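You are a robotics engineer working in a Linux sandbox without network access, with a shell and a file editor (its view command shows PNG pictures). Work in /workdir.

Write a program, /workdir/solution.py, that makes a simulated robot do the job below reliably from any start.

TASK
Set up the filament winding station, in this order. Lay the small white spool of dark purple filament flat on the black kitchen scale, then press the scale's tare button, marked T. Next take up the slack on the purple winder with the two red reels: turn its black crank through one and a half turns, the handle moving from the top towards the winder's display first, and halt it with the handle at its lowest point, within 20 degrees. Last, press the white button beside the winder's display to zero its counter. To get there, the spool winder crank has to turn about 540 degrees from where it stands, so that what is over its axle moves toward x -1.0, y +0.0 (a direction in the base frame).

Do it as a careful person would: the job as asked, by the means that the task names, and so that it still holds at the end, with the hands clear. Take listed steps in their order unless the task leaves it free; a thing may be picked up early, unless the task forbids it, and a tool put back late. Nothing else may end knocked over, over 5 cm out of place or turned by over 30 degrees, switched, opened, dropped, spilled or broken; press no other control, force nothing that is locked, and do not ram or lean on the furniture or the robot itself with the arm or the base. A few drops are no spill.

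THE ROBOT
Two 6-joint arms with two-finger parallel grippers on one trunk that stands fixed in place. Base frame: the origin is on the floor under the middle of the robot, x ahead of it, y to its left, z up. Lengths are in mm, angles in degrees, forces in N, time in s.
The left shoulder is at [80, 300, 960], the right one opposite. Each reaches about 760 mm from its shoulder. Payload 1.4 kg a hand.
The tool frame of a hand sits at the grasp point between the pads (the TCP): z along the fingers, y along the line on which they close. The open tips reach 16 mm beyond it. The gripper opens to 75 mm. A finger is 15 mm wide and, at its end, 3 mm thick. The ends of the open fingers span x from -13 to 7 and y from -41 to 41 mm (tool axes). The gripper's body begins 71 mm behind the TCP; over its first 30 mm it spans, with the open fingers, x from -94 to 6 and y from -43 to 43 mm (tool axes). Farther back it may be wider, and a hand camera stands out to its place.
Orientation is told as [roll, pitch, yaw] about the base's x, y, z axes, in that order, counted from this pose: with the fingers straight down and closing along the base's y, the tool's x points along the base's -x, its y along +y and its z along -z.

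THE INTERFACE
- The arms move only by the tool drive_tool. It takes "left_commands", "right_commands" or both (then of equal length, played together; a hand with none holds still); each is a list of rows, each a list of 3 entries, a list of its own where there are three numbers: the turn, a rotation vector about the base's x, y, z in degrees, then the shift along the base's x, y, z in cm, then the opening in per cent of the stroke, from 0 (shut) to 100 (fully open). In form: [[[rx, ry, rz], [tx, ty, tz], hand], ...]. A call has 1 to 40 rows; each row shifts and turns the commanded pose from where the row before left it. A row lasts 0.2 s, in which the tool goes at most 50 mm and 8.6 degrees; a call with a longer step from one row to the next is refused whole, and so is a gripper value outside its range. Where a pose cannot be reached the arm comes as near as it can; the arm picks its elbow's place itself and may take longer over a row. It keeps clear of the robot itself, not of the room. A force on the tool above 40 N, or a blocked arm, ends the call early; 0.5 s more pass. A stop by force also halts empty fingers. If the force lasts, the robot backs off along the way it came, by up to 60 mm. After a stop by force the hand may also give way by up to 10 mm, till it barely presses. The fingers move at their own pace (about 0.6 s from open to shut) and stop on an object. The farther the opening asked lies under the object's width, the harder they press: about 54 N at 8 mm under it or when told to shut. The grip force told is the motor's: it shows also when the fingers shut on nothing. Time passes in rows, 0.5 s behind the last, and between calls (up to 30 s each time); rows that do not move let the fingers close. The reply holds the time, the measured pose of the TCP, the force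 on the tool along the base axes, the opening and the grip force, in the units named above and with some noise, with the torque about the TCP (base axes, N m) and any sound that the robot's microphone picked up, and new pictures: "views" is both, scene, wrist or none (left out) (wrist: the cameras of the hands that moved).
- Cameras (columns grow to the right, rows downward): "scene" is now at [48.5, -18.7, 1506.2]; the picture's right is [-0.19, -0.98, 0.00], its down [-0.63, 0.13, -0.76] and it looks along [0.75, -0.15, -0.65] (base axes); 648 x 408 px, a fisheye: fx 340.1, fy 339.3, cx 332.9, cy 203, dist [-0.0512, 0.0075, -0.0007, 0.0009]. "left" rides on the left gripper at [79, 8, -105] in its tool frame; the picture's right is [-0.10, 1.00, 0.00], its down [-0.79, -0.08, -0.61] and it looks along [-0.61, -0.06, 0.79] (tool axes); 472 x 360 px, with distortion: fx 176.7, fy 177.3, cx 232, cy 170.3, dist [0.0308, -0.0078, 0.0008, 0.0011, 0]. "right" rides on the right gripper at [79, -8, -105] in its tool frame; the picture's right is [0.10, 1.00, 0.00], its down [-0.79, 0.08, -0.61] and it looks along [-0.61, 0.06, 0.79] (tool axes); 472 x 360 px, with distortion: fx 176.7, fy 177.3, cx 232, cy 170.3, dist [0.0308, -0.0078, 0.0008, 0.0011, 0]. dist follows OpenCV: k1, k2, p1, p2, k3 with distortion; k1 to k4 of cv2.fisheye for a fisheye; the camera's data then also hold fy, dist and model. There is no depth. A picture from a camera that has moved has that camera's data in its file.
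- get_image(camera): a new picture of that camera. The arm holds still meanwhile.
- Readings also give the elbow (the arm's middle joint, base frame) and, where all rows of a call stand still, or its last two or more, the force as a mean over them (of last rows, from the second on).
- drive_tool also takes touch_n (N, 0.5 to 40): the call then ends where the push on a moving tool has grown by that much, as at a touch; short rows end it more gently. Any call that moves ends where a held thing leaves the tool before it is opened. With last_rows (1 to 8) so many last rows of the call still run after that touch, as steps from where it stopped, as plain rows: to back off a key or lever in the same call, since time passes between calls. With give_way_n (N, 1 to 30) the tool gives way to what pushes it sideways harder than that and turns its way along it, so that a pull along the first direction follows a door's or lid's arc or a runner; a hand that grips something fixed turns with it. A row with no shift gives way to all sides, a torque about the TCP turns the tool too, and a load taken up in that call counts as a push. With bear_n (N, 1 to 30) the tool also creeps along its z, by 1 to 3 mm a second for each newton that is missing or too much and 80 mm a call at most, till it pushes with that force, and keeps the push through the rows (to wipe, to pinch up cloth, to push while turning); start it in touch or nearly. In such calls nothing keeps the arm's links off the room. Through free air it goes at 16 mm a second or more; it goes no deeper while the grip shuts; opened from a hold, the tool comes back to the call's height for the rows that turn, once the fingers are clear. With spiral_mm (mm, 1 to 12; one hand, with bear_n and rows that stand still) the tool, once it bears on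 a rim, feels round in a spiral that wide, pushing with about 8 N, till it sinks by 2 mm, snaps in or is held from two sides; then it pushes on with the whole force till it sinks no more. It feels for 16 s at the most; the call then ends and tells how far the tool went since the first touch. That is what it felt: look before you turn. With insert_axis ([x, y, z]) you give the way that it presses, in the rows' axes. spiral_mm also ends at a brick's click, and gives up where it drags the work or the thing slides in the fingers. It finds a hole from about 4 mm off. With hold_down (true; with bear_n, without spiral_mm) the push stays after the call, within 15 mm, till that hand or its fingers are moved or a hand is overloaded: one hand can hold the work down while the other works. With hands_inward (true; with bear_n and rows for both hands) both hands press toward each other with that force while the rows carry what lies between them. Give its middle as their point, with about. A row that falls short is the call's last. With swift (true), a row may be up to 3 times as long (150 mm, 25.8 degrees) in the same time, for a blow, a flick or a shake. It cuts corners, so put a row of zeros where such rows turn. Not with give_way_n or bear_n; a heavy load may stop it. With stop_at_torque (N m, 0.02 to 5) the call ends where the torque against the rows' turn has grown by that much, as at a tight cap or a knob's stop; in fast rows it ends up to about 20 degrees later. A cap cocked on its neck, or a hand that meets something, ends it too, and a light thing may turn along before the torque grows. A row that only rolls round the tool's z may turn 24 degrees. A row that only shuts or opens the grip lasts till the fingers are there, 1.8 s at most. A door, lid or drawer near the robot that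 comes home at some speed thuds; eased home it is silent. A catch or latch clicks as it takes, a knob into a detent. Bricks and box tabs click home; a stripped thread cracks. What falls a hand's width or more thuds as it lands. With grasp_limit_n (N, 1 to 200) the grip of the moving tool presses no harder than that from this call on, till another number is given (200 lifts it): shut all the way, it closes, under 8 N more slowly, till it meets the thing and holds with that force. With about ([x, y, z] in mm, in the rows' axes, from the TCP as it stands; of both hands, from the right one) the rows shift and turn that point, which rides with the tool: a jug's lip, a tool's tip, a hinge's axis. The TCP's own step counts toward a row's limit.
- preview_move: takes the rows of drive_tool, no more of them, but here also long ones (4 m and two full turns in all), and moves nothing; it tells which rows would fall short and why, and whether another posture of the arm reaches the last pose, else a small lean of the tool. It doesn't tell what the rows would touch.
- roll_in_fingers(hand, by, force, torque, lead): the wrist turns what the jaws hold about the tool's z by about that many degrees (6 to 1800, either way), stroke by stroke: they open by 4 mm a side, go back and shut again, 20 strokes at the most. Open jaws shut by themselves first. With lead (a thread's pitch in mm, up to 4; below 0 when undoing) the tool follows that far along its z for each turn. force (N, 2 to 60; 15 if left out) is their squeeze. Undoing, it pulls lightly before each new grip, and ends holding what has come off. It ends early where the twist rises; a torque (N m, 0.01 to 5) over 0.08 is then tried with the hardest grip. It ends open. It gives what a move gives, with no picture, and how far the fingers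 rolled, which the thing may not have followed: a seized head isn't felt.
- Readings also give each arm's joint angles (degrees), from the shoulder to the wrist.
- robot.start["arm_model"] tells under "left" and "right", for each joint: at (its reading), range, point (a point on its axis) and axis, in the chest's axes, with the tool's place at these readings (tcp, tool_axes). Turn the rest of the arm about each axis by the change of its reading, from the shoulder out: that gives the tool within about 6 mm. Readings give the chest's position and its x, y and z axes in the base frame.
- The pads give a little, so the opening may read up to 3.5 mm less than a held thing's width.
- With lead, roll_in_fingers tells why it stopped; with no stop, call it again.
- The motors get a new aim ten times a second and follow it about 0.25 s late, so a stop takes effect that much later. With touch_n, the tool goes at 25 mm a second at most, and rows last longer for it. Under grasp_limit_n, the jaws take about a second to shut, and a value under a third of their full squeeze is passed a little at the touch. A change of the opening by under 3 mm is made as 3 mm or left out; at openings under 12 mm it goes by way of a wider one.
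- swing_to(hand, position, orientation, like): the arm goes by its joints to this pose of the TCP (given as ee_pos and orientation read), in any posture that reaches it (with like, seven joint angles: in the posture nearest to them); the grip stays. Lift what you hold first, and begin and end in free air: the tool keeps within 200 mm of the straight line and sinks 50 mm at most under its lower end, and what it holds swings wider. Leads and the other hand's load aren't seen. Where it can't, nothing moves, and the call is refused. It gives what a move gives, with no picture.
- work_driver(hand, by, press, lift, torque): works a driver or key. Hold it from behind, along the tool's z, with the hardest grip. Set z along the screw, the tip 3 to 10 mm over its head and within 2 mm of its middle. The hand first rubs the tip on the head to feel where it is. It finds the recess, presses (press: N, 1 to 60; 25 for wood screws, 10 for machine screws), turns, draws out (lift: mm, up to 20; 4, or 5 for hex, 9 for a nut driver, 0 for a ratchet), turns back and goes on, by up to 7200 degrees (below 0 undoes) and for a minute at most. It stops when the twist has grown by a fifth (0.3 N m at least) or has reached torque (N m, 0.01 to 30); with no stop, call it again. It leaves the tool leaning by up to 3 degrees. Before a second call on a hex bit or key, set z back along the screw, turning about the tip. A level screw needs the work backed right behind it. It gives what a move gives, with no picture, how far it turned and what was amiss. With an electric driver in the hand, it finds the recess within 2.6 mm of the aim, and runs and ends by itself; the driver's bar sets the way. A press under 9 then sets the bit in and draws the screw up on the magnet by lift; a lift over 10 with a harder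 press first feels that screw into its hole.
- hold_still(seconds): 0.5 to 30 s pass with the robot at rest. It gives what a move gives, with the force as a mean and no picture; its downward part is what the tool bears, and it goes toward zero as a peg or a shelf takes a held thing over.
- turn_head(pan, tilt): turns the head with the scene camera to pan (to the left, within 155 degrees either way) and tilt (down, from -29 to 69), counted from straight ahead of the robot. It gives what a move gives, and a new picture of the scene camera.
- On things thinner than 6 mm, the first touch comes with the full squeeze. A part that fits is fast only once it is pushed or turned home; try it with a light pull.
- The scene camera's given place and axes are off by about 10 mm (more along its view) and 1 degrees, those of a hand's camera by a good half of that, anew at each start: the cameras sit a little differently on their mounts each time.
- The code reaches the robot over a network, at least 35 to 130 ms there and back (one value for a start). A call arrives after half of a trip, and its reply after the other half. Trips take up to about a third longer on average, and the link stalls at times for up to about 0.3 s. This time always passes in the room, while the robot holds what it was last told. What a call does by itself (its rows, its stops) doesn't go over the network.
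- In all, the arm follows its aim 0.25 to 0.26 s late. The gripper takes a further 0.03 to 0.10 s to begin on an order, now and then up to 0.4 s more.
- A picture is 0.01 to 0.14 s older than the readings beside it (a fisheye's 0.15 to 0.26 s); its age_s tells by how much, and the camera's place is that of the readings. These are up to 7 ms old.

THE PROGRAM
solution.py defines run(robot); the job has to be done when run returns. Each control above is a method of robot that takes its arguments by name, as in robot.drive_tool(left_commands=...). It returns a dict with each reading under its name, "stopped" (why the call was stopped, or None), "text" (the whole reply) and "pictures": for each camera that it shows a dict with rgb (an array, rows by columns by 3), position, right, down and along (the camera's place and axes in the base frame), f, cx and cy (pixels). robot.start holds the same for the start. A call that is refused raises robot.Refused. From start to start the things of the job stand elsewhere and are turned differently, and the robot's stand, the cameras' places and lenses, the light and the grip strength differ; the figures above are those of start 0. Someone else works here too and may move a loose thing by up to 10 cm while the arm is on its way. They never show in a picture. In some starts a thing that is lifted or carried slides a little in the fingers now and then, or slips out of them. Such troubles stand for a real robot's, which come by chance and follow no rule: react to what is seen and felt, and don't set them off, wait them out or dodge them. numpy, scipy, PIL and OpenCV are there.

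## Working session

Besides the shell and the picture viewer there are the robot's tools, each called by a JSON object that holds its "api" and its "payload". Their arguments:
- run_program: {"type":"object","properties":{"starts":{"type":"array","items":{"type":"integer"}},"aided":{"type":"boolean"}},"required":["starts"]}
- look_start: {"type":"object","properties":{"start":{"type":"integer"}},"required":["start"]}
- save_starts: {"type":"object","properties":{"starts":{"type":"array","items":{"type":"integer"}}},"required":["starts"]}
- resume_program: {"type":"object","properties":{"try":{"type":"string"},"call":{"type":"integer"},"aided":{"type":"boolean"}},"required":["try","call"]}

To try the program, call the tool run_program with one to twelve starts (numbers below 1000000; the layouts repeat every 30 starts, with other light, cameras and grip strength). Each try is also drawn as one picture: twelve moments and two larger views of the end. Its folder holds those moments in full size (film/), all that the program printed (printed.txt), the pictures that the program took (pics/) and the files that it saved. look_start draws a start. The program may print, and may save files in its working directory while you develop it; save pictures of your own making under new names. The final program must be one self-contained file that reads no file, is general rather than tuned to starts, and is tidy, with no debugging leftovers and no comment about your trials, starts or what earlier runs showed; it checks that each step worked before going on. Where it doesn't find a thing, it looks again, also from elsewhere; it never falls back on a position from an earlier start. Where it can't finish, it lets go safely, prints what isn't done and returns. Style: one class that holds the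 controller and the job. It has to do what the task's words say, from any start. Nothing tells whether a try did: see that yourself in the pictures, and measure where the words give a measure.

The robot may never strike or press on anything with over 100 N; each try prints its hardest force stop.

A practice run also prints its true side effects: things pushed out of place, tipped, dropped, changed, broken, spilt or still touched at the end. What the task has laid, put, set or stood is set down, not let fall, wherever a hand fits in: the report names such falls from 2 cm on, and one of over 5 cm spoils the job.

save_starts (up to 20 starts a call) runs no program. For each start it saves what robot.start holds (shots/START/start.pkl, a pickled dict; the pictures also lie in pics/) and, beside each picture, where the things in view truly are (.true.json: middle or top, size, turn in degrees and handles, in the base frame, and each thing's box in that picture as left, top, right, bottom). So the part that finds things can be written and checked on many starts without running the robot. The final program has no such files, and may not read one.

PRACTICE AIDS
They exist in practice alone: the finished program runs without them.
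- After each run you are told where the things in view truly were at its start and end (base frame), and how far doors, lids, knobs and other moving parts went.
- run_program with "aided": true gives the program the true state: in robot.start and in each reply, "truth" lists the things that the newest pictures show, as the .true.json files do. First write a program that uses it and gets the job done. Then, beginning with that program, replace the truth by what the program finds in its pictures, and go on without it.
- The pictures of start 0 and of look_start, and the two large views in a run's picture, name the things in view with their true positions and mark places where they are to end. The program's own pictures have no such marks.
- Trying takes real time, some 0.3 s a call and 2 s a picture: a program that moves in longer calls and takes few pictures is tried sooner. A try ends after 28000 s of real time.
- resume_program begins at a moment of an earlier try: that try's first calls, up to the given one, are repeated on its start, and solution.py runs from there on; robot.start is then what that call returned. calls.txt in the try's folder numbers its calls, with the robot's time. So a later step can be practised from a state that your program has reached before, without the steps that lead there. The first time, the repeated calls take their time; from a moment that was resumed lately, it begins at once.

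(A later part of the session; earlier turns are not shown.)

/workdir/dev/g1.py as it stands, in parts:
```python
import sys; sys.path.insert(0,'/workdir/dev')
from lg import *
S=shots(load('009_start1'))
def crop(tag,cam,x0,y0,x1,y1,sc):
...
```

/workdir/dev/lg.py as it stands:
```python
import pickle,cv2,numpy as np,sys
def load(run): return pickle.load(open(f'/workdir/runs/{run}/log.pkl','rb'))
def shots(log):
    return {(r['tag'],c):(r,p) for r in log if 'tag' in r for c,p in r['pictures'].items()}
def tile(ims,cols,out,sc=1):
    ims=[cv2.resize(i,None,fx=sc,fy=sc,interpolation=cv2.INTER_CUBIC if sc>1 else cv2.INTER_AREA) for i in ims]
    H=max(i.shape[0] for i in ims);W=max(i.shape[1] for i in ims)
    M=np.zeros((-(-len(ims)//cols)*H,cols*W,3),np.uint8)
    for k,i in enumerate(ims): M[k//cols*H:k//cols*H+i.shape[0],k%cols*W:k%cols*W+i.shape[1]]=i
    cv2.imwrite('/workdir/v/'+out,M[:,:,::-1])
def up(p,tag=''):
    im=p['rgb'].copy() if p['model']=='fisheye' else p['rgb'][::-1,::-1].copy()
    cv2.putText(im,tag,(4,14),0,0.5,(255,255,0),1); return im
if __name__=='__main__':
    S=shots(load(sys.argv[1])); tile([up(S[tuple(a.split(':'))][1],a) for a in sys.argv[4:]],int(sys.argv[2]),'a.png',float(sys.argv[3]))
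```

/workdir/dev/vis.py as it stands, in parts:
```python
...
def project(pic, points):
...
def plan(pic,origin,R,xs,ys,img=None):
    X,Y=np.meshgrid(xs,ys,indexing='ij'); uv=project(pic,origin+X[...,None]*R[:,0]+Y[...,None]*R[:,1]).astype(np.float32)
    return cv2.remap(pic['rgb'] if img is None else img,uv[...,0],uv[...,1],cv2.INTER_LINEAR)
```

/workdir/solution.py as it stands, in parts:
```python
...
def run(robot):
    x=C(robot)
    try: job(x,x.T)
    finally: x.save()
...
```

View /workdir/v/a.png

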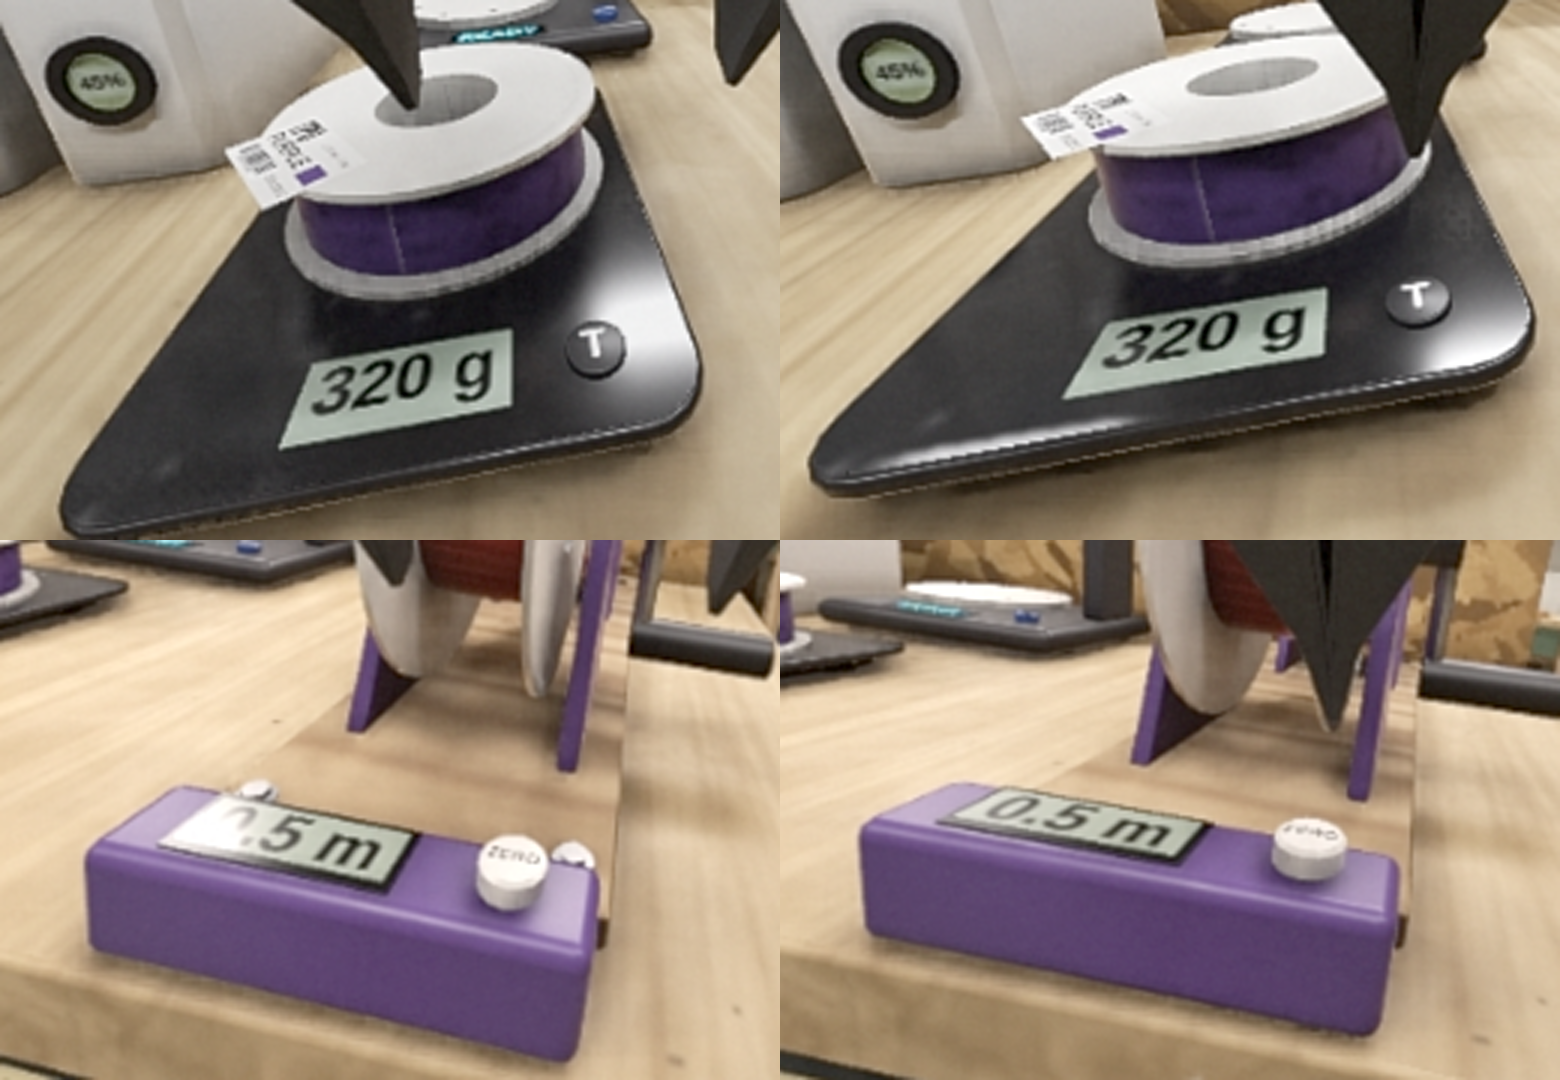

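View /workdir/v/b.png

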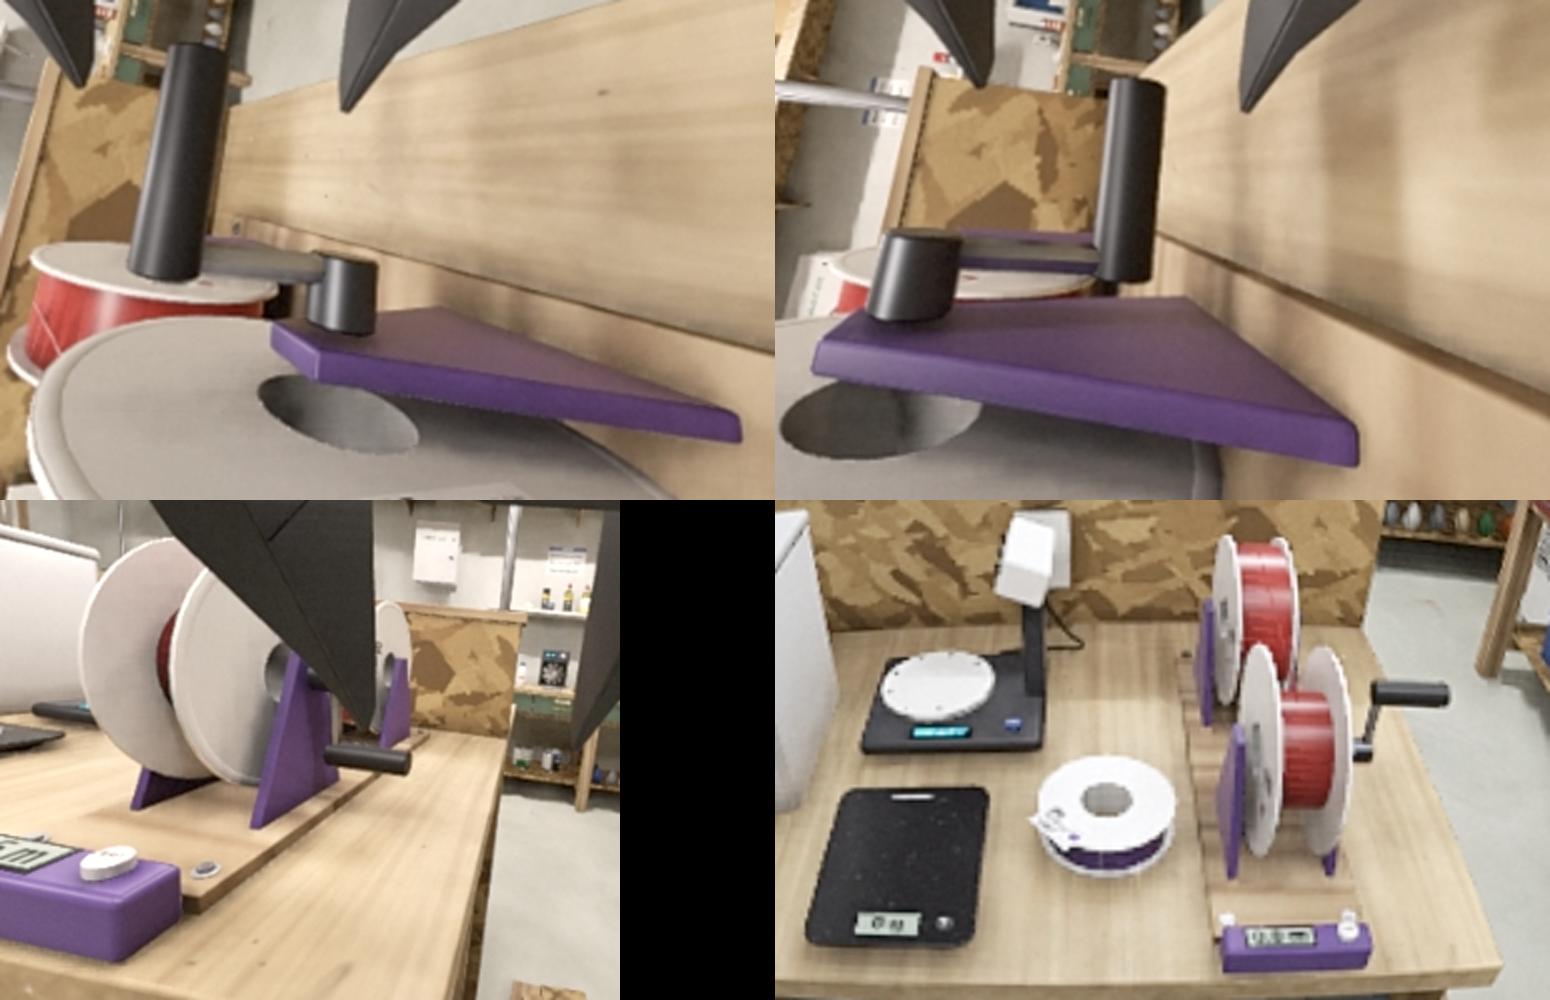

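```bash
cd /workdir; cat > dev/see.py <<'E'
import cv2, numpy as np
from scipy.spatial.transform import Rotation
from scipy.stats import qmc
from vis import project, ray
RED, GREEN, BLUE = np.eye(3)
GREY = np.ones(3)/3
def slab(x, y, z, corner=0):
    a = np.radians(np.add.outer([0, 90, 180, 270], [0, 22.5, 45, 67.5, 90]))
    cx = np.array([x[1]-corner, x[0]+corner, x[0]+corner, x[1]-corner])[:, None]+corner*np.cos(a)
    cy = np.array([y[1]-corner, y[1]-corner, y[0]+corner, y[0]+corner])[:, None]+corner*np.sin(a)
    return np.array([(u, v, w) for u, v in zip(cx.ravel(), cy.ravel()) for w in z], float)
def disc(radius, z, x=0, y=0):
    a = np.linspace(0, 2*np.pi, 48, endpoint=False)
    return np.array([(x+radius*np.cos(t), y+radius*np.sin(t), w) for t in a for w in z])
def silhouette(pic, parts, p, R, count=160, ids=False):
    hulls=[]
    for points, tone in parts:
        d = points @ R.T + p - pic['position']
        flat = np.c_[d @ pic['right'], d @ pic['down']]/np.maximum(d @ pic['along'], 10)[:, None]
        idx=cv2.convexHull(flat.astype(np.float32), returnPoints=False)[:, 0]
        hulls.append((idx, project(pic, points[idx] @ R.T + p).astype(np.float32)))
    step=max(2.,sum(cv2.arcLength(uv,True) for (_,uv),(_,tone) in zip(hulls,parts) if tone is not None)/count)
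    ends, tones, who = [], [], []
    for k,((idx, uv),(points,tone)) in enumerate(zip(hulls,parts)):
        if tone is None: continue
        side=np.linalg.norm(np.roll(uv,-1,0)-uv,axis=1); run=np.r_[0,np.cumsum(side)]
        for s in np.arange(step/2,run[-1],step):
            i=np.searchsorted(run,s,'right')-1; t=(s-run[i])/side[i]; j=(i+1)%len(idx)
            at=uv[i]+t*(uv[j]-uv[i])
            if all(cv2.pointPolygonTest(h,at.tolist(),True)<-1.5 for _,h in hulls[:k]):
                a,b=points[idx[i]],points[idx[j]]; m=a+t*(b-a)
                ends.append([m,m+(b-a)/np.linalg.norm(b-a)]); tones.append(tone); who.append((k,idx[i],idx[j],t))
    return (np.array(ends), np.array(tones))+((who,) if ids else ())
def place(x,p,R):
    return p+x[...,:3], R@Rotation.from_rotvec(x[...,3:],degrees=True).as_matrix()
def edges(pic,ends,x,p,R):
    pp,RR=place(x,p,R)
    uv=project(pic,ends.reshape(-1,3)@RR.transpose(0,2,1)+pp[:,None]).reshape(len(x),-1,2,2)
    t=uv[:,:,1]-uv[:,:,0]; n=np.stack([-t[...,1],t[...,0]],-1)/(np.linalg.norm(t,axis=-1,keepdims=True)+1e-9)
    return uv[:,:,0],n
def contrast(img,uv,n,tones,gap):
    a,b=(cv2.remap(img,(uv+s*gap*n).astype(np.float32),None,cv2.INTER_LINEAR,borderValue=(np.nan,)*3) for s in (1,-1))
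    return ((a-b)/(a+b+20)*tones).sum(-1)
def smooth(pic,sigma):
    img=cv2.GaussianBlur(pic['rgb'].astype(np.float32),(0,0),sigma)
    if 'hidden' in pic: img[pic['hidden']]=np.nan
    return img
def offsets(img,uv,n,tones,reach):
    ts=np.arange(-reach-.5,reach+.6,.5)
    c=np.nan_to_num(contrast(img,uv+ts[:,None,None]*n,n,tones,1.0))
    peak=(c[1:-1]>=c[:-2])&(c[1:-1]>c[2:])
    merit=peak*np.tanh(c[1:-1]/.12)*np.exp(-(ts[1:-1,None]/reach)**2)
    k=merit.argmax(0)+1; i=np.arange(len(k)); lo,mid,hi=c[k-1,i],c[k,i],c[k+1,i]
    off=ts[k]+np.clip(.25*(hi-lo)/(2*mid-lo-hi+1e-9),-.25,.25)
    return off,np.where(merit.max(0)>0,np.tanh(mid/.08),0)**2
def refine(pic,img,parts,x,p,R,spread,reaches=(8,8,6,6,4,4,3,3,2,2)):
    for k,reach in enumerate(reaches):
        if k%4==0: ends,tones=silhouette(pic,parts,*place(x,p,R))
        uv,n=edges(pic,ends,x+np.vstack([np.zeros(6),.1*np.eye(6)]),p,R)
        J=((uv[1:]-uv[0])*n[0]).sum(-1).T/.1
        off,w=offsets(img,uv[0],n[0],tones,reach); dx=np.zeros(6)
        for _ in range(3):
            W=w/(1+((off-J@dx)/(reach/4))**2)/(reach/1.5)**2
            dx=np.linalg.solve(J.T*W@J+np.diag(4/spread**2),J.T*W@off-4*x/spread**2)
        x=x+dx
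    seen=np.isfinite(contrast(img,uv[0],n[0],tones,2)[:,0] if 0 else contrast(img,uv[:1],n[:1],tones,2)[0])
    return x,(w*np.exp(-(off-J@dx)**2/2)).sum()/max(seen.sum(),.6*len(seen))
def match(pic,parts,p,R,spread,tries=4096,best=6,blur=2.5):
    spread=np.array(spread,float); p=np.array(p,float)
    ends,tones=silhouette(pic,parts,p,R,90)
    xs=(2*qmc.Sobol(6,seed=0).random(tries)-1)*spread
    uv,n=edges(pic,ends,xs,p,R)
    score=np.nansum(np.tanh(contrast(smooth(pic,blur),uv,n,tones,1.3*blur)/.12),1)
    img=smooth(pic,.6); fits=[]
    for _ in range(best):
        k=score.argmax(); score[np.linalg.norm(uv-uv[k],axis=-1).mean(1)<5]=-1e9
        fits.append(refine(pic,img,parts,xs[k],p,R,spread))
    x,q=max(fits,key=lambda f:f[1]); match.fits=fits
    return (*place(x,p,R),q)
def draw(pic,parts,p,R,sc=2,pad=25):
    ends,tones=silhouette(pic,parts,p,R); uv,n=edges(pic,ends,np.zeros((1,6)),p,R); uv=uv[0]
    off,w=offsets(smooth(pic,.6),uv,n[0],tones,2)
    im=cv2.resize(pic['rgb'],None,fx=sc,fy=sc,interpolation=cv2.INTER_CUBIC)
    for (u,v),o,ww in zip(uv,off,w): cv2.circle(im,(int((u+.5)*sc*16-8),int((v+.5)*sc*16-8)),20,(0,255,0) if abs(o)<1 and ww>.4 else (255,0,0),-1,cv2.LINE_AA,4)
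    lo=np.maximum(0,(uv.min(0)-pad)*sc).astype(int); hi=((uv.max(0)+pad)*sc).astype(int)
    im=im[lo[1]:hi[1],lo[0]:hi[0]]
    return im if pic['model']=='fisheye' else im[::-1,::-1]
E
cat > dev/g2.py <<'E'
import sys; sys.path.insert(0,'/workdir/dev')
from lg import *; from see import *; from vis import plan
np.set_printoptions(precision=1,suppress=True)
S=shots(load('009_start1'))
SPOOL=[(disc(26,[0]),-GREY),(disc(70,[0,-3]),(BLUE+GREEN)/2),(disc(60,[-3,-39]),-GREEN),(disc(70,[-39,-42]),BLUE)]
SCALE=[(slab((-128,92),(-85,85),(0,-7),14),-RED)]
ims=[]
def go(tag,cam,parts,p,spread):
    pic=S[(tag,cam)][1]; pp,R,q=match(pic,parts,p,np.eye(3),spread); print(tag,pp-p,Rotation.from_matrix(R).as_rotvec(degrees=True),'%.2f'%q,np.array([f[1]*100 for f in match.fits]))
    ims.append(draw(pic,parts,pp,R,2 if cam!='scene' else 4)); return pic,pp,R
import time; t=time.time()
for tag in('spool0','spool1','spool2'): go(tag,'left',SPOOL,[677,-9,902],[30,30,30,6,6,.01])
go('scene0','scene',SPOOL,[677,-9,902],[30,30,1,.1,.1,.01])
go('scene0','scene',SCALE,[638,200,878],[30,30,1,.1,.1,10])
go('T2','left',SPOOL,[638,200,920],[30,30,30,6,6,.01])
pic,p,R=go('Topen','left',SCALE,[638,200,878],[30,30,30,6,6,6]); print(time.time()-t)
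def grid(im,xs,ys,step=10):
    im=im.copy()
    for i,x in enumerate(xs):
        if abs(x/step-round(x/step))<1e-6: im[i,::3]=(255,255,0); cv2.putText(im,'%d'%x,(0,i),0,.35,(255,0,0))
    for i,y in enumerate(ys):
        if abs(y/step-round(y/step))<1e-6: im[::3,i]=(255,255,0); cv2.putText(im,'%d'%y,(i,10),0,.35,(255,0,0))
    return im
xs=np.arange(-60,-140,-.25);ys=np.arange(60,-90,-.25)
ims.append(grid(plan(pic,p,R,xs,ys),xs,ys))
tile(ims,3,'a.png')
E
python3 dev/g2.py
```

```text
spool0 [-10.8  -0.6  -4.8] [-2.6  2.  -0. ] 0.54 [54.  54.1 54.2 54.  54.1 54. ]
spool1 [-7.1  3.1 -3.6] [-2.8  2.  -0. ] 0.68 [68.  50.6 30.3 34.7 59.6 31.1]
spool2 [-9.2  6.4 -1.9] [-2.5  2.1  0. ] 0.70 [70.3 69.9 70.1 53.2 34.6 29.8]
scene0 [15.2 10.   0.1] [ 0. -0.  0.] 0.76 [76.4 76.4 76.5 76.5 76.4 76.5]
scene0 [10.9 14.5 -0.1] [-0.  0.  1.] 0.91 [91.2 91.2 91.3 91.3 91.2 62.7]
T2 [-14.5   2.4  -8.3] [-2.3  2.2 -0. ] 0.79 [78.5 78.5 78.5 78.4 78.5 78.5]
Topen [-10.8  -0.  -11.3] [-2.3  2.8  1.4] 0.68 [66.2 67.1 67.6 67.4 66.1 67.6]
2.022646188735962
```

View /workdir/v/a.png

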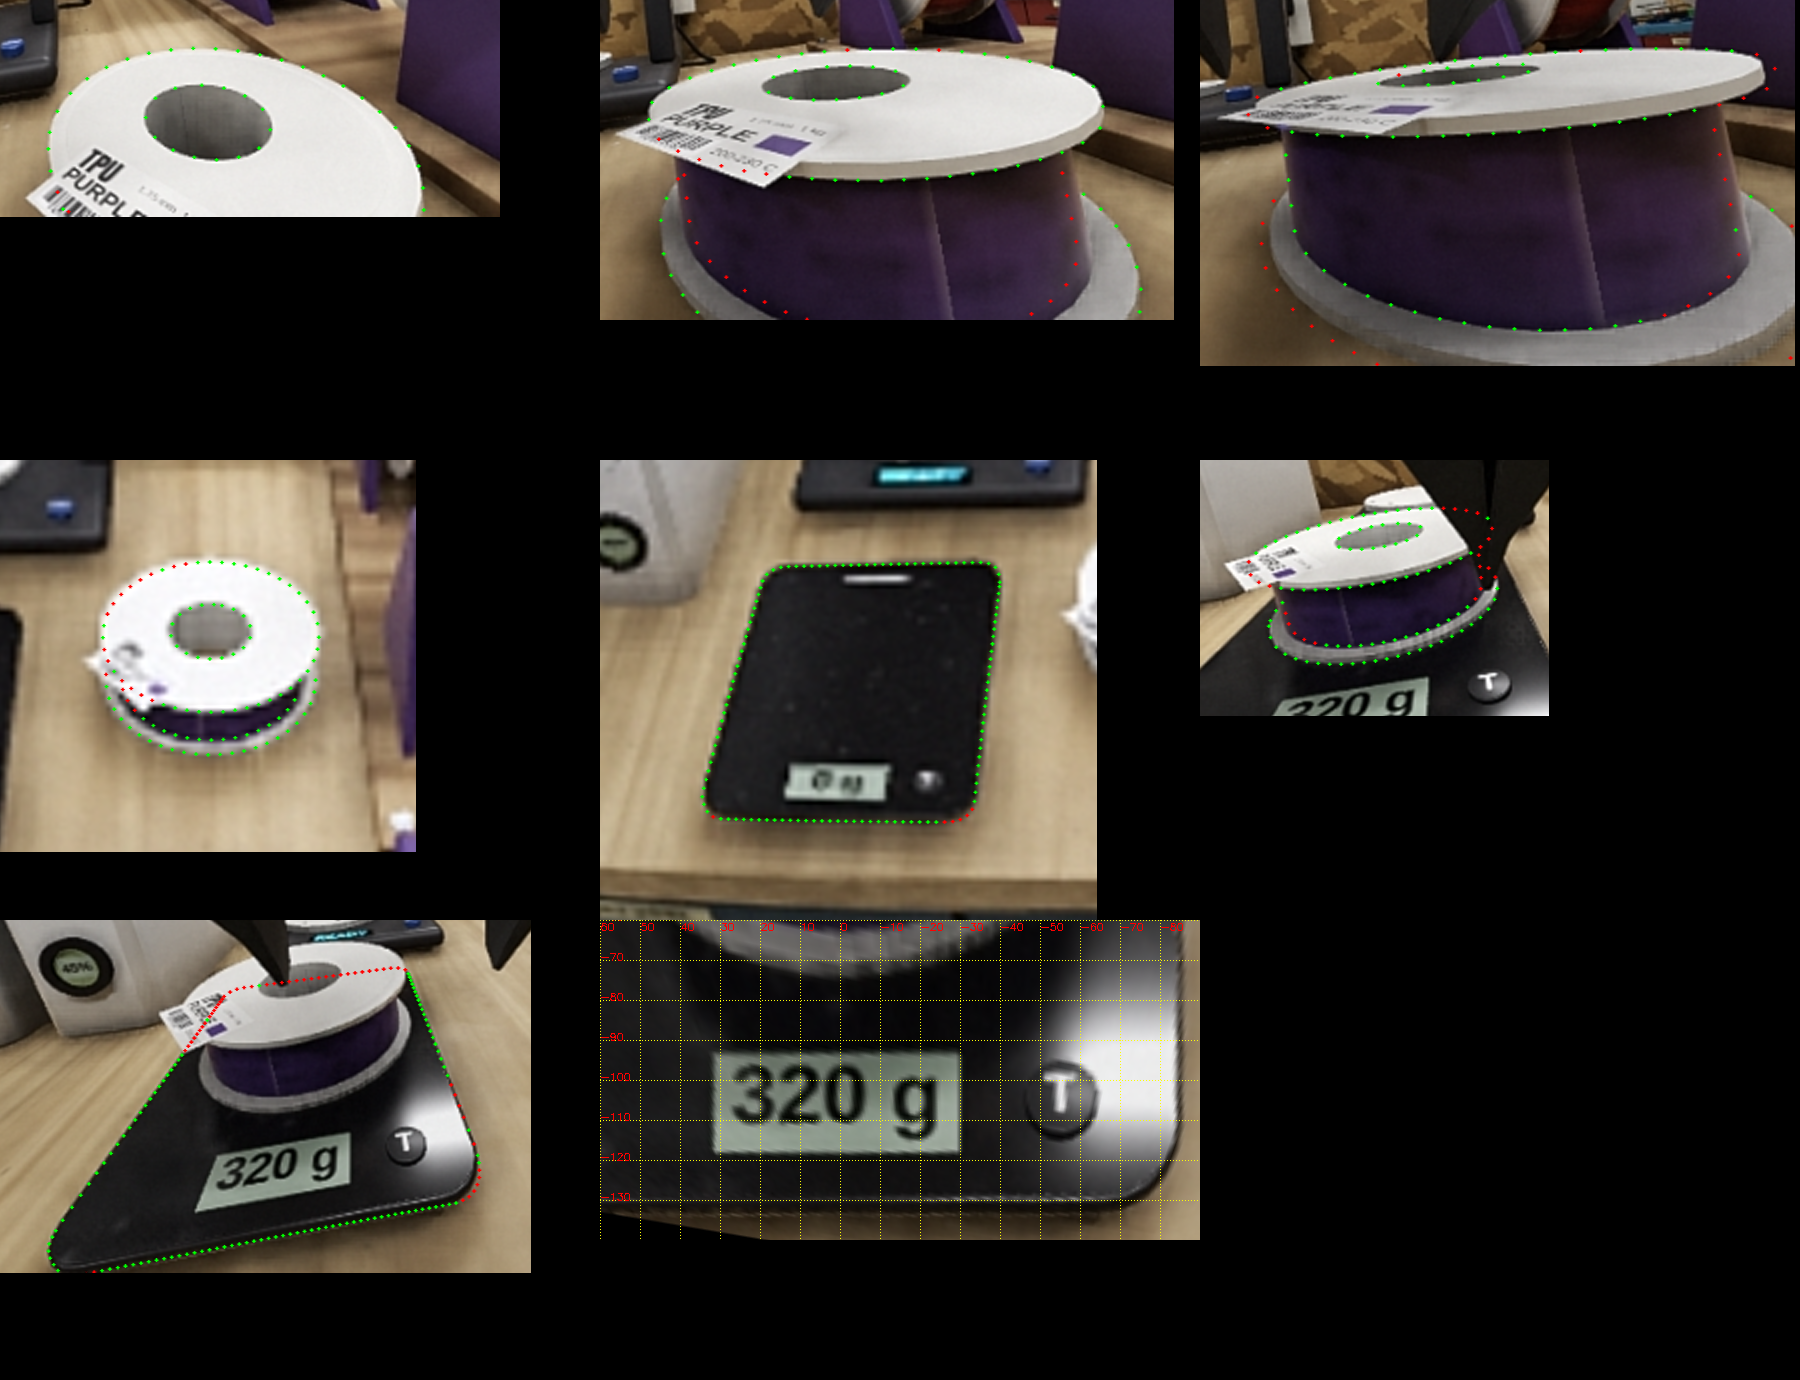

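```bash
cd /workdir; cat > dev/g3.py <<'E'
import sys; sys.path.insert(0,'/workdir/dev')
from lg import *; from see import *; from vis import plan
from scipy.optimize import least_squares
np.set_printoptions(precision=1,suppress=True)
S=shots(load('009_start1'))
def raw(pt,off,org,sc): u,v=(np.subtract(pt,off)+.5)/sc-.5+org; return np.array([471-u,359-v])
# counter, origin = button top
Z0=lambda p:raw(p,(0,540),(50,180),3); Z2=lambda p:raw(p,(780,540),(50,140),3); C3=lambda p:raw(p,(0,500),(0,80),2)
C1=lambda p:raw(p,(0,0),(150,160),2.5); C2=lambda p:raw(p,(775,0),(100,160),2.5)
B=np.array([-148,25,-86.])
names=dict(x0=-17,x1=17,y0=-18,y1=112,zt=-8,dx0=-10,dx1=10,dy0=22,dy1=85,sy0=15,sy1=23,sw0=55,sw1=18,sz0=-118,sz1=18,hy0=0,hy1=-85,hub=-8)
def obs(v):
    P=lambda *a:B+a
    return {'Zopen':[(Z0((511,858)),P(0,0,0)),(Z0((84,855)),P(v['x0'],v['y1'],v['zt'])),(Z0((170,785)),P(v['x1'],v['y1'],v['zt'])),(Z0((600,867)),P(v['x1'],v['y0'],v['zt'])),(Z0((590,965)),P(v['x0'],v['y0'],v['zt'])),(Z0((574,1064)),P(v['x0'],v['y0'],-44)),(Z0((89,947)),P(v['x0'],v['y1'],-44)),
      (Z0((411,833)),P(v['dx1'],v['dy0'],v['zt']+1)),(Z0((384,882)),P(v['dx0'],v['dy0'],v['zt']+1)),(Z0((558,769)),(-v['sw0'],v['sy1'],v['sz0'])),(Z0((576,772)),(-v['sw0'],v['sy0'],v['sz0'])),(Z0((772,658)),(7,v['hy1'],-70))],
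     'Z2':[(Z2((1310,833)),P(0,0,0)),(Z2((860,827)),P(v['x0'],v['y1'],v['zt'])),(Z2((940,782)),P(v['x1'],v['y1'],v['zt'])),(Z2((1399,857)),P(v['x1'],v['y0'],v['zt'])),(Z2((1397,915)),P(v['x0'],v['y0'],v['zt'])),(Z2((1379,1037)),P(v['x0'],v['y0'],-44)),(Z2((864,935)),P(v['x0'],v['y1'],-44)),
      (Z2((1204,824)),P(v['dx1'],v['dy0'],v['zt']+1)),(Z2((1178,858)),P(v['dx0'],v['dy0'],v['zt']+1)),(Z2((996,789)),P(v['dx1'],v['dy1'],v['zt']+1)),(Z2((947,820)),P(v['dx0'],v['dy1'],v['zt']+1)),(Z2((1347,798)),(-v['sw0'],v['sy1'],v['sz0'])),(Z2((1366,801)),(-v['sw0'],v['sy0'],v['sz0'])),(Z2((1420,678)),(7,v['hy0'],-70))],
     'crank3':[(C3((107,856)),P(0,0,0)),(C3((180,866)),P(v['x1'],v['y0'],v['zt'])),(C3((113,963)),P(v['x0'],v['y0'],-44)),(C3((260,829)),(-v['sw0'],v['sy0'],v['sz0'])),(C3((339,780)),(v['sw0'],v['sy0'],v['sz0'])),(C3((407,764)),(7,v['hy1'],-70)),(C3((327,754)),(7,v['hy0'],-70))],
     'crank1':[(C1((198,47)),(0,v['hy1'],70)),(C1((165,273)),(0,v['hy0'],70)),(C1((739,412)),(-v['sw0'],v['sy0'],v['sz0'])),(C1((741,443)),(-v['sw0'],v['sy1'],v['sz0'])),(C1((441,307)),(v['sw0'],v['sy0'],v['sz0'])),(C1((321,352)),(-v['sw1'],v['sy0'],v['sz1'])),(C1((318,380)),(-v['sw1'],v['sy1'],v['sz1'])),(C1((273,321)),(v['sw1'],v['sy0'],v['sz1'])),(C1((348,259)),(0,v['hub'],0))],
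     'crank2':[(C2((1137,85)),(7,v['hy1'],-70)),(C2((1124,278)),(7,v['hy0'],-70)),(C2((1357,423)),(-v['sw0'],v['sy0'],v['sz0'])),(C2((1359,467)),(-v['sw0'],v['sy1'],v['sz0'])),(C2((1188,296)),(v['sw0'],v['sy0'],v['sz0'])),(C2((818,340)),(-v['sw1'],v['sy0'],v['sz1'])),(C2((812,374)),(-v['sw1'],v['sy1'],v['sz1'])),(C2((925,237)),(0,v['hub'],0))]}
K=list(names); piv=np.array([650,-250,990.])
def res(z):
    v=dict(zip(K,z)); out=[]
    for i,(tag,o) in enumerate(obs(v).items()):
        x=z[len(K)+6*i:][:6]; p,R=place(x,piv,np.eye(3))
        out+=list((project(S[(tag,'right')][1],np.array([b for a,b in o])@R.T+p)-[a for a,b in o]).ravel())
    return np.array(out)
r=least_squares(res,np.r_[list(names.values()),np.zeros(30)],loss='soft_l1')
print({k:round(v,1) for k,v in zip(K,r.x.tolist())}); print(r.x[len(K):].reshape(-1,6)); print(r.fun)
E
python3 dev/g3.py
```

```text
{'x0': -15.6, 'x1': 13.9, 'y0': -25.4, 'y1': 118.8, 'zt': -10.7, 'dx0': -6.7, 'dx1': 12.1, 'dy0': 34.4, 'dy1': 101.3, 'sy0': 13.8, 'sy1': 22.2, 'sw0': 58.2, 'sw1': 14.5, 'sz0': -116.0, 'sz1': 19.3, 'hy0': -2.4, 'hy1': -77.5, 'hub': -12.5}
[[ -7.8  -2.   14.6   2.9  -3.2  -3.6]
 [ -5.5  -3.9  13.9   3.   -2.3  -2.9]
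 [  2.7  -1.   20.2   2.1  -2.   -4.1]
 [ -8.7   1.   19.2   3.   -0.8  -2. ]
 [-10.9  -8.6  18.4   2.9   0.3  -1.3]]
[-0.1 -0.3  1.3  1.4 -0.8 -0.1  0.2 -1.4  0.1  0.9 -0.1 -0.1 -0.3 -0.2
 -0.3 -0.5  0.2  0.  -0.4  0.2 -0.4  0.   0.8  0.4 -0.2  0.1  1.9  0.2
 -3.4 -0.2 -0.1  0.1  0.3 -1.9  0.1  0.7 -0.2 -0.3 -0.1 -0.1  0.2  0.5
 -0.5 -0.5  0.4  0.7 -0.4 -0.1 -0.2 -0.1  1.1  0.1  0.4  1.   0.8  0.1
 -3.6 -0.5  0.4 -0.3 -0.2  0.   0.5 -0.5 -0.7  0.2 -1.9 -0.3  0.4  0.2
  0.2 -0.1 -0.5  0.4  0.2  0.2  0.3  0.2  0.1 -0.9 -0.3 -0.1  0.9  0.3
 -1.   1.1  0.9  0.1  0.  -0.2  0.2  0.4 -0.2 -0.5 -0.6  0.   0.5 -0.3
 -0.1 -0.2]
```

```bash
cd /workdir; cat > dev/bundle.py <<'E'
import sys; sys.path.insert(0,'/workdir/dev')
from lg import *; from see import *
np.set_printoptions(precision=1,suppress=True,linewidth=180)
def bundle(shape,v,views,reaches=(5,5,4,4,3,3,2,2,2,2),prior=3.):
    """views: list of [pic,p,R,extra]; shape(v,extra)->parts"""
    K=list(v); v0=np.array([v[k] for k in K],float); z=v0.copy(); imgs=[smooth(w[0],.6) for w in views]
    for reach in reaches:
        H=np.eye(len(K))/prior**2; g=(v0-z)/prior**2; back=[]
        for w,img in zip(views,imgs):
            pic,p,R,ex=w; parts=shape(dict(zip(K,z)),ex)
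            ends,tones,who=silhouette(pic,parts,p,R,300,ids=True)
            uv,n=edges(pic,ends,np.vstack([np.zeros(6),.1*np.eye(6)]),p,R)
            J=((uv[1:]-uv[0])*n[0]).sum(-1).T/.1; Jv=[]
            for i in range(len(K)):
                pp=shape(dict(zip(K,z+.05*np.eye(len(K))[i])),ex)
                m=np.array([pp[k][0][a]*(1-t)+pp[k][0][b]*t for k,a,b,t in who])
                Jv.append(((project(pic,m@R.T+p)-uv[0])*n[0]).sum(-1)/.05)
            Jv=np.array(Jv).T; off,wt=offsets(img,uv[0],n[0],tones,reach); W=wt/(1+(off/(reach/3))**2)
            A=J.T*W@J+np.diag([.01,.01,.01,.1,.1,.1]); B=J.T*W@Jv; Ai=np.linalg.inv(A); b=J.T*W@off
            H+=Jv.T*W@Jv-B.T@Ai@B; g+=Jv.T*W@off-B.T@Ai@b; back.append((Ai,B,b))
        dz=np.linalg.solve(H,g); z+=dz
        for w,(Ai,B,b) in zip(views,back): w[1],w[2]=place(Ai@(b-B@dz),w[1],w[2])
    sd=np.sqrt(np.diag(np.linalg.inv(H)))
    print('  '.join('%s=%.1f(%.1f)'%t for t in zip(K,z,sd)))
    return dict(zip(K,z))
SIDE=np.array([[1,0,0],[0,0,1],[0,1,0.]])
def spool(v,ex=None): return [(disc(v['hole'],[0]),-GREY),(disc(70,[0,-v['t']]),(BLUE+GREEN)/2),(disc(v['fil'],[-v['t'],-v['foot']]),-GREEN),(disc(v['low'],[-v['foot'],-v['h']]),BLUE)]
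def scale(v,ex=None):
    return ([(disc(70,[0,42]),None)] if ex else [])+[(slab((v['dx0'],v['dx1']),(-v['dy'],v['dy']),[0]),GREEN),(slab((-128,92),(-85,85),(v['top'],-v['t']),v['r']),-RED)]
def counter(v,ex=None):
    return [(disc(v['br'],[0,v['zt']]),GREEN),(slab((v['dx0'],v['dx1']),(v['dy0'],v['dy1']),[v['dz']]),GREEN),(slab((v['x0'],v['x1']),(v['y0'],v['y1']),(v['zt'],-44),v['r']),-GREEN)]
def crank(v,a=0):
    s,c=np.sin(np.radians(a)),np.cos(np.radians(a))
    sup=np.array([(sg*w,y,z) for sg in(1,-1) for y in(v['sy0'],v['sy1']) for w,z in((v['sw0'],v['sz0']),(v['sw1'],v['sz1']))])
    return [(disc(11,[v['hy0'],v['hy1']],-70*s,70*c)@SIDE,-GREY),(disc(v['hr'],[v['hub'],v['hub1']])@SIDE,-GREY),(sup,-GREEN)]
V=dict(spool=dict(hole=26,t=3,fil=62,foot=39,low=70,h=42),scale=dict(dx0=-116,dx1=-92,dy=31,top=0,t=7,r=14),
  counter=dict(br=10,zt=-10,dx0=-7,dx1=12,dy0=34.5,dy1=101,dz=-9.5,x0=-15.5,x1=14,y0=-25,y1=119,r=3),
  crank=dict(sy0=14,sy1=22,sw0=58,sw1=14.5,sz0=-116,sz1=19,hy0=-2.5,hy1=-78,hr=13,hub=-11,hub1=12))
if __name__=='__main__':
    S=shots(load('009_start1')); ims=[]
    for name,f,L in (('spool',spool,[(t,'left',[677,-9,902],0) for t in('spool0','spool1','spool2')]+[(t,'left',[638,200,920],0) for t in('placed2','Topen','T2','Tafter')]),
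        ('scale',scale,[(t,'left',[638,200,878],1) for t in('Topen','T2','Tafter','T3')]+[('scene0','scene',[638,200,878],0)]),
        ('counter',counter,[(t,'right',[502,-225,904],0) for t in('Zopen','Z2','Z3','Zafter')]+[('scene0','scene',[502,-225,904],0)]),
        ('crank',crank,[('crank0','right',[650,-250,990],0),('crank1','right',[650,-250,990],0),('crank2','right',[650,-250,990],546),('crank3','right',[650,-250,990],546)])):
        views=[]
        for tag,cam,p,ex in L:
            pic=S[(tag,cam)][1]; pp,R,q=match(pic,f(V[name],ex),p,np.eye(3),[30,30,30,6,6,6] if cam!='scene' else [30,30,10,1,1,5]); views.append([pic,pp,R,ex])
            print(tag,pp-p,Rotation.from_matrix(R).as_rotvec(degrees=True),'%.2f'%q,np.array([f[1]*100 for f in match.fits]))
        v=bundle(f,V[name],views)
        for (tag,cam,p,_),(pic,pp,R,ex) in zip(L,views):
            print('   ',tag,pp-p,Rotation.from_matrix(R).as_rotvec(degrees=True))
        ims+=[draw(pic,f(v,ex),pp,R,2,12) for pic,pp,R,ex in views[:3]]
    tile(ims,3,'a.png')
E
python3 dev/bundle.py
```

```text
spool0 [-10.9  -0.8  -4.8] [-2.5  1.9 -0.2] 0.50 [50.1 50.  50.1 50.  50.  49.4]
spool1 [-7.4  3.4 -3.5] [-2.8  2.1 -0.6] 0.81 [57.8 80.6 80.5 80.5 31.  80.9]
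spool2 [-6.8  4.7 -2.3] [-2.8  1.9  0. ] 0.86 [85.2 85.5 85.1 29.6 85.4 85.2]
placed2 [-15.   -5.5  -6.8] [-2.7  1.8  0.1] 0.85 [84.9 84.9 84.9 73.7 85.  84.8]
Topen [-16.4  -1.   -7.5] [-2.6  2.   0.1] 0.89 [88.5 88.6 88.6 88.5 88.5 88.5]
T2 [-13.7   2.6  -8.5] [-2.3  2.1 -0.2] 0.83 [82.6 82.5 82.6 82.5 82.5 82.5]
Tafter [-14.3   1.3  -6.2] [-2.3  1.9  0.1] 0.83 [82.5 83.4 83.2 83.2 83.4 83.4]
hole=26.2(0.2)  t=3.0(0.2)  fil=62.1(0.1)  foot=39.0(0.2)  low=69.9(0.2)  h=42.0(0.2)
    spool0 [-10.8  -0.7  -4.8] [-2.6  2.1 -2.5]
    spool1 [-7.4  3.3 -3.5] [-2.8  2.  -3.7]
    spool2 [-6.6  4.6 -2.3] [-2.8  1.9 -0.8]
    placed2 [-15.   -5.4  -6.8] [-2.7  1.7 -2.4]
    Topen [-16.5  -1.   -7.5] [-2.5  2.1  1.1]
    T2 [-14.    2.5  -8.3] [-2.4  2.1 -0.9]
    Tafter [-14.5   1.2  -6.1] [-2.4  2.   1.4]
Topen [-10.7   0.3 -11.4] [-2.6  2.6  1.1] 0.74 [74.4 74.4 74.5 74.4 74.4 74.4]
T2 [ -8.3   3.9 -11.1] [-2.8  2.8  1.3] 0.77 [62.8 60.5 60.4 60.4 60.5 76.9]
Tafter [-8.8  2.6 -9.2] [-2.7  2.5  1.2] 0.78 [63.2 63.4 63.5 78.5 63.6 63.4]
T3 [-9.1  0.1 -6.8] [-2.9  0.9 -1.7] 0.55 [52.2 54.6 54.2 54.2 52.2 52.1]
scene0 [14.1 15.6 -3.6] [-0.1  0.   0.9] 0.89 [89.3 89.3 89.3 89.3 89.3 89.3]
dx0=-117.4(0.3)  dx1=-91.6(0.4)  dy=30.6(0.2)  top=-1.7(0.4)  t=5.0(0.3)  r=19.1(0.6)
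    Topen [-13.7  -0.   -9.7] [-2.4  3.2  1.3]
    T2 [-11.7   3.6  -9.4] [-2.4  2.9  1.5]
    Tafter [-12.    2.3  -7.4] [-2.5  2.8  1.4]
    T3 [-10.7   4.6  -8.6] [-2.4  2.8  1.6]
    scene0 [12.3 15.1 -1.3] [-0.1 -0.7  0.8]
Zopen [-1.2 10.9  8.3] [ 3.4 -2.6 -3.3] 0.78 [77.4 77.4 77.5 77.5 77.4 77.4]
Z2 [-1.7  7.8  9.9] [ 3.3 -1.4 -3.4] 0.78 [78.2 78.2 78.3 50.2 38.2 37.9]
Z3 [-3.   6.4 11.1] [ 3.1 -0.3 -3.7] 0.77 [77.2 77.2 77.2 54.7 45.1 50.3]
Zafter [-2.   8.8 10. ] [ 3.1 -2.  -3.6] 0.78 [77.3 77.4 77.6 35.2 77.5 77.2]
scene0 [18.6  1.7 -3.4] [-0.  -0.1  0.9] 0.78 [78.1 78.2 77.9 23.4 78.  78. ]
br=9.9(0.2)  zt=-8.7(0.3)  dx0=-10.8(0.6)  dx1=9.4(0.6)  dy0=35.2(0.4)  dy1=103.0(1.1)  dz=-8.1(0.4)  x0=-19.3(0.6)  x1=13.0(0.6)  y0=-26.9(0.5)  y1=121.4(0.9)  r=0.4(0.6)
    Zopen [ 6.5 12.2  3.2] [ 3.3 -2.  -3.6]
    Z2 [5.5 8.9 6.6] [ 2.9 -0.7 -4.1]
    Z3 [3.1 7.4 9.2] [ 2.5 -0.1 -4.6]
    Zafter [6.  9.9 5.4] [ 3.2 -1.2 -3.7]
    scene0 [ 48.1 -10.8 -41.3] [ 5.  -2.9  4. ]
crank0 [-3.1  1.4 15.9] [ 2.4  1.5 -2.5] 0.62 [47.5 61.7 51.6 47.5 30.3 52.4]
crank1 [-0.4  3.1 14.5] [ 2.2  3.3 -2.4] 0.59 [32.3 59.1 30.3 32.3 59.2 36.2]
crank2 [  5.1 -10.5  14. ] [4.  0.3 1.2] 0.62 [59.2 58.8 61.6 50.1 49.1 61.3]
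crank3 [24.8  4.1 15. ] [ 2.7 -0.  -0.3] 0.62 [51.7 62.2 51.9 62.3 38.6 52.5]
sy0=15.1(1.2)  sy1=23.9(1.2)  sw0=60.1(0.5)  sw1=15.4(0.7)  sz0=-116.1(0.7)  sz1=19.7(0.4)  hy0=-1.7(1.2)  hy1=-80.7(1.3)  hr=13.2(0.2)  hub=-11.6(1.2)  hub1=11.5(1.2)
    crank0 [ 1.4  1.4 13.9] [ 2.1  1.9 -1.9]
    crank1 [-0.2  1.8 14.6] [ 2.3  2.1 -1.9]
    crank2 [  6.5 -12.   13.6] [4.2 0.4 2.2]
    crank3 [40.1 11.4 10.2] [ 2.1  0.6 -0.3]
```

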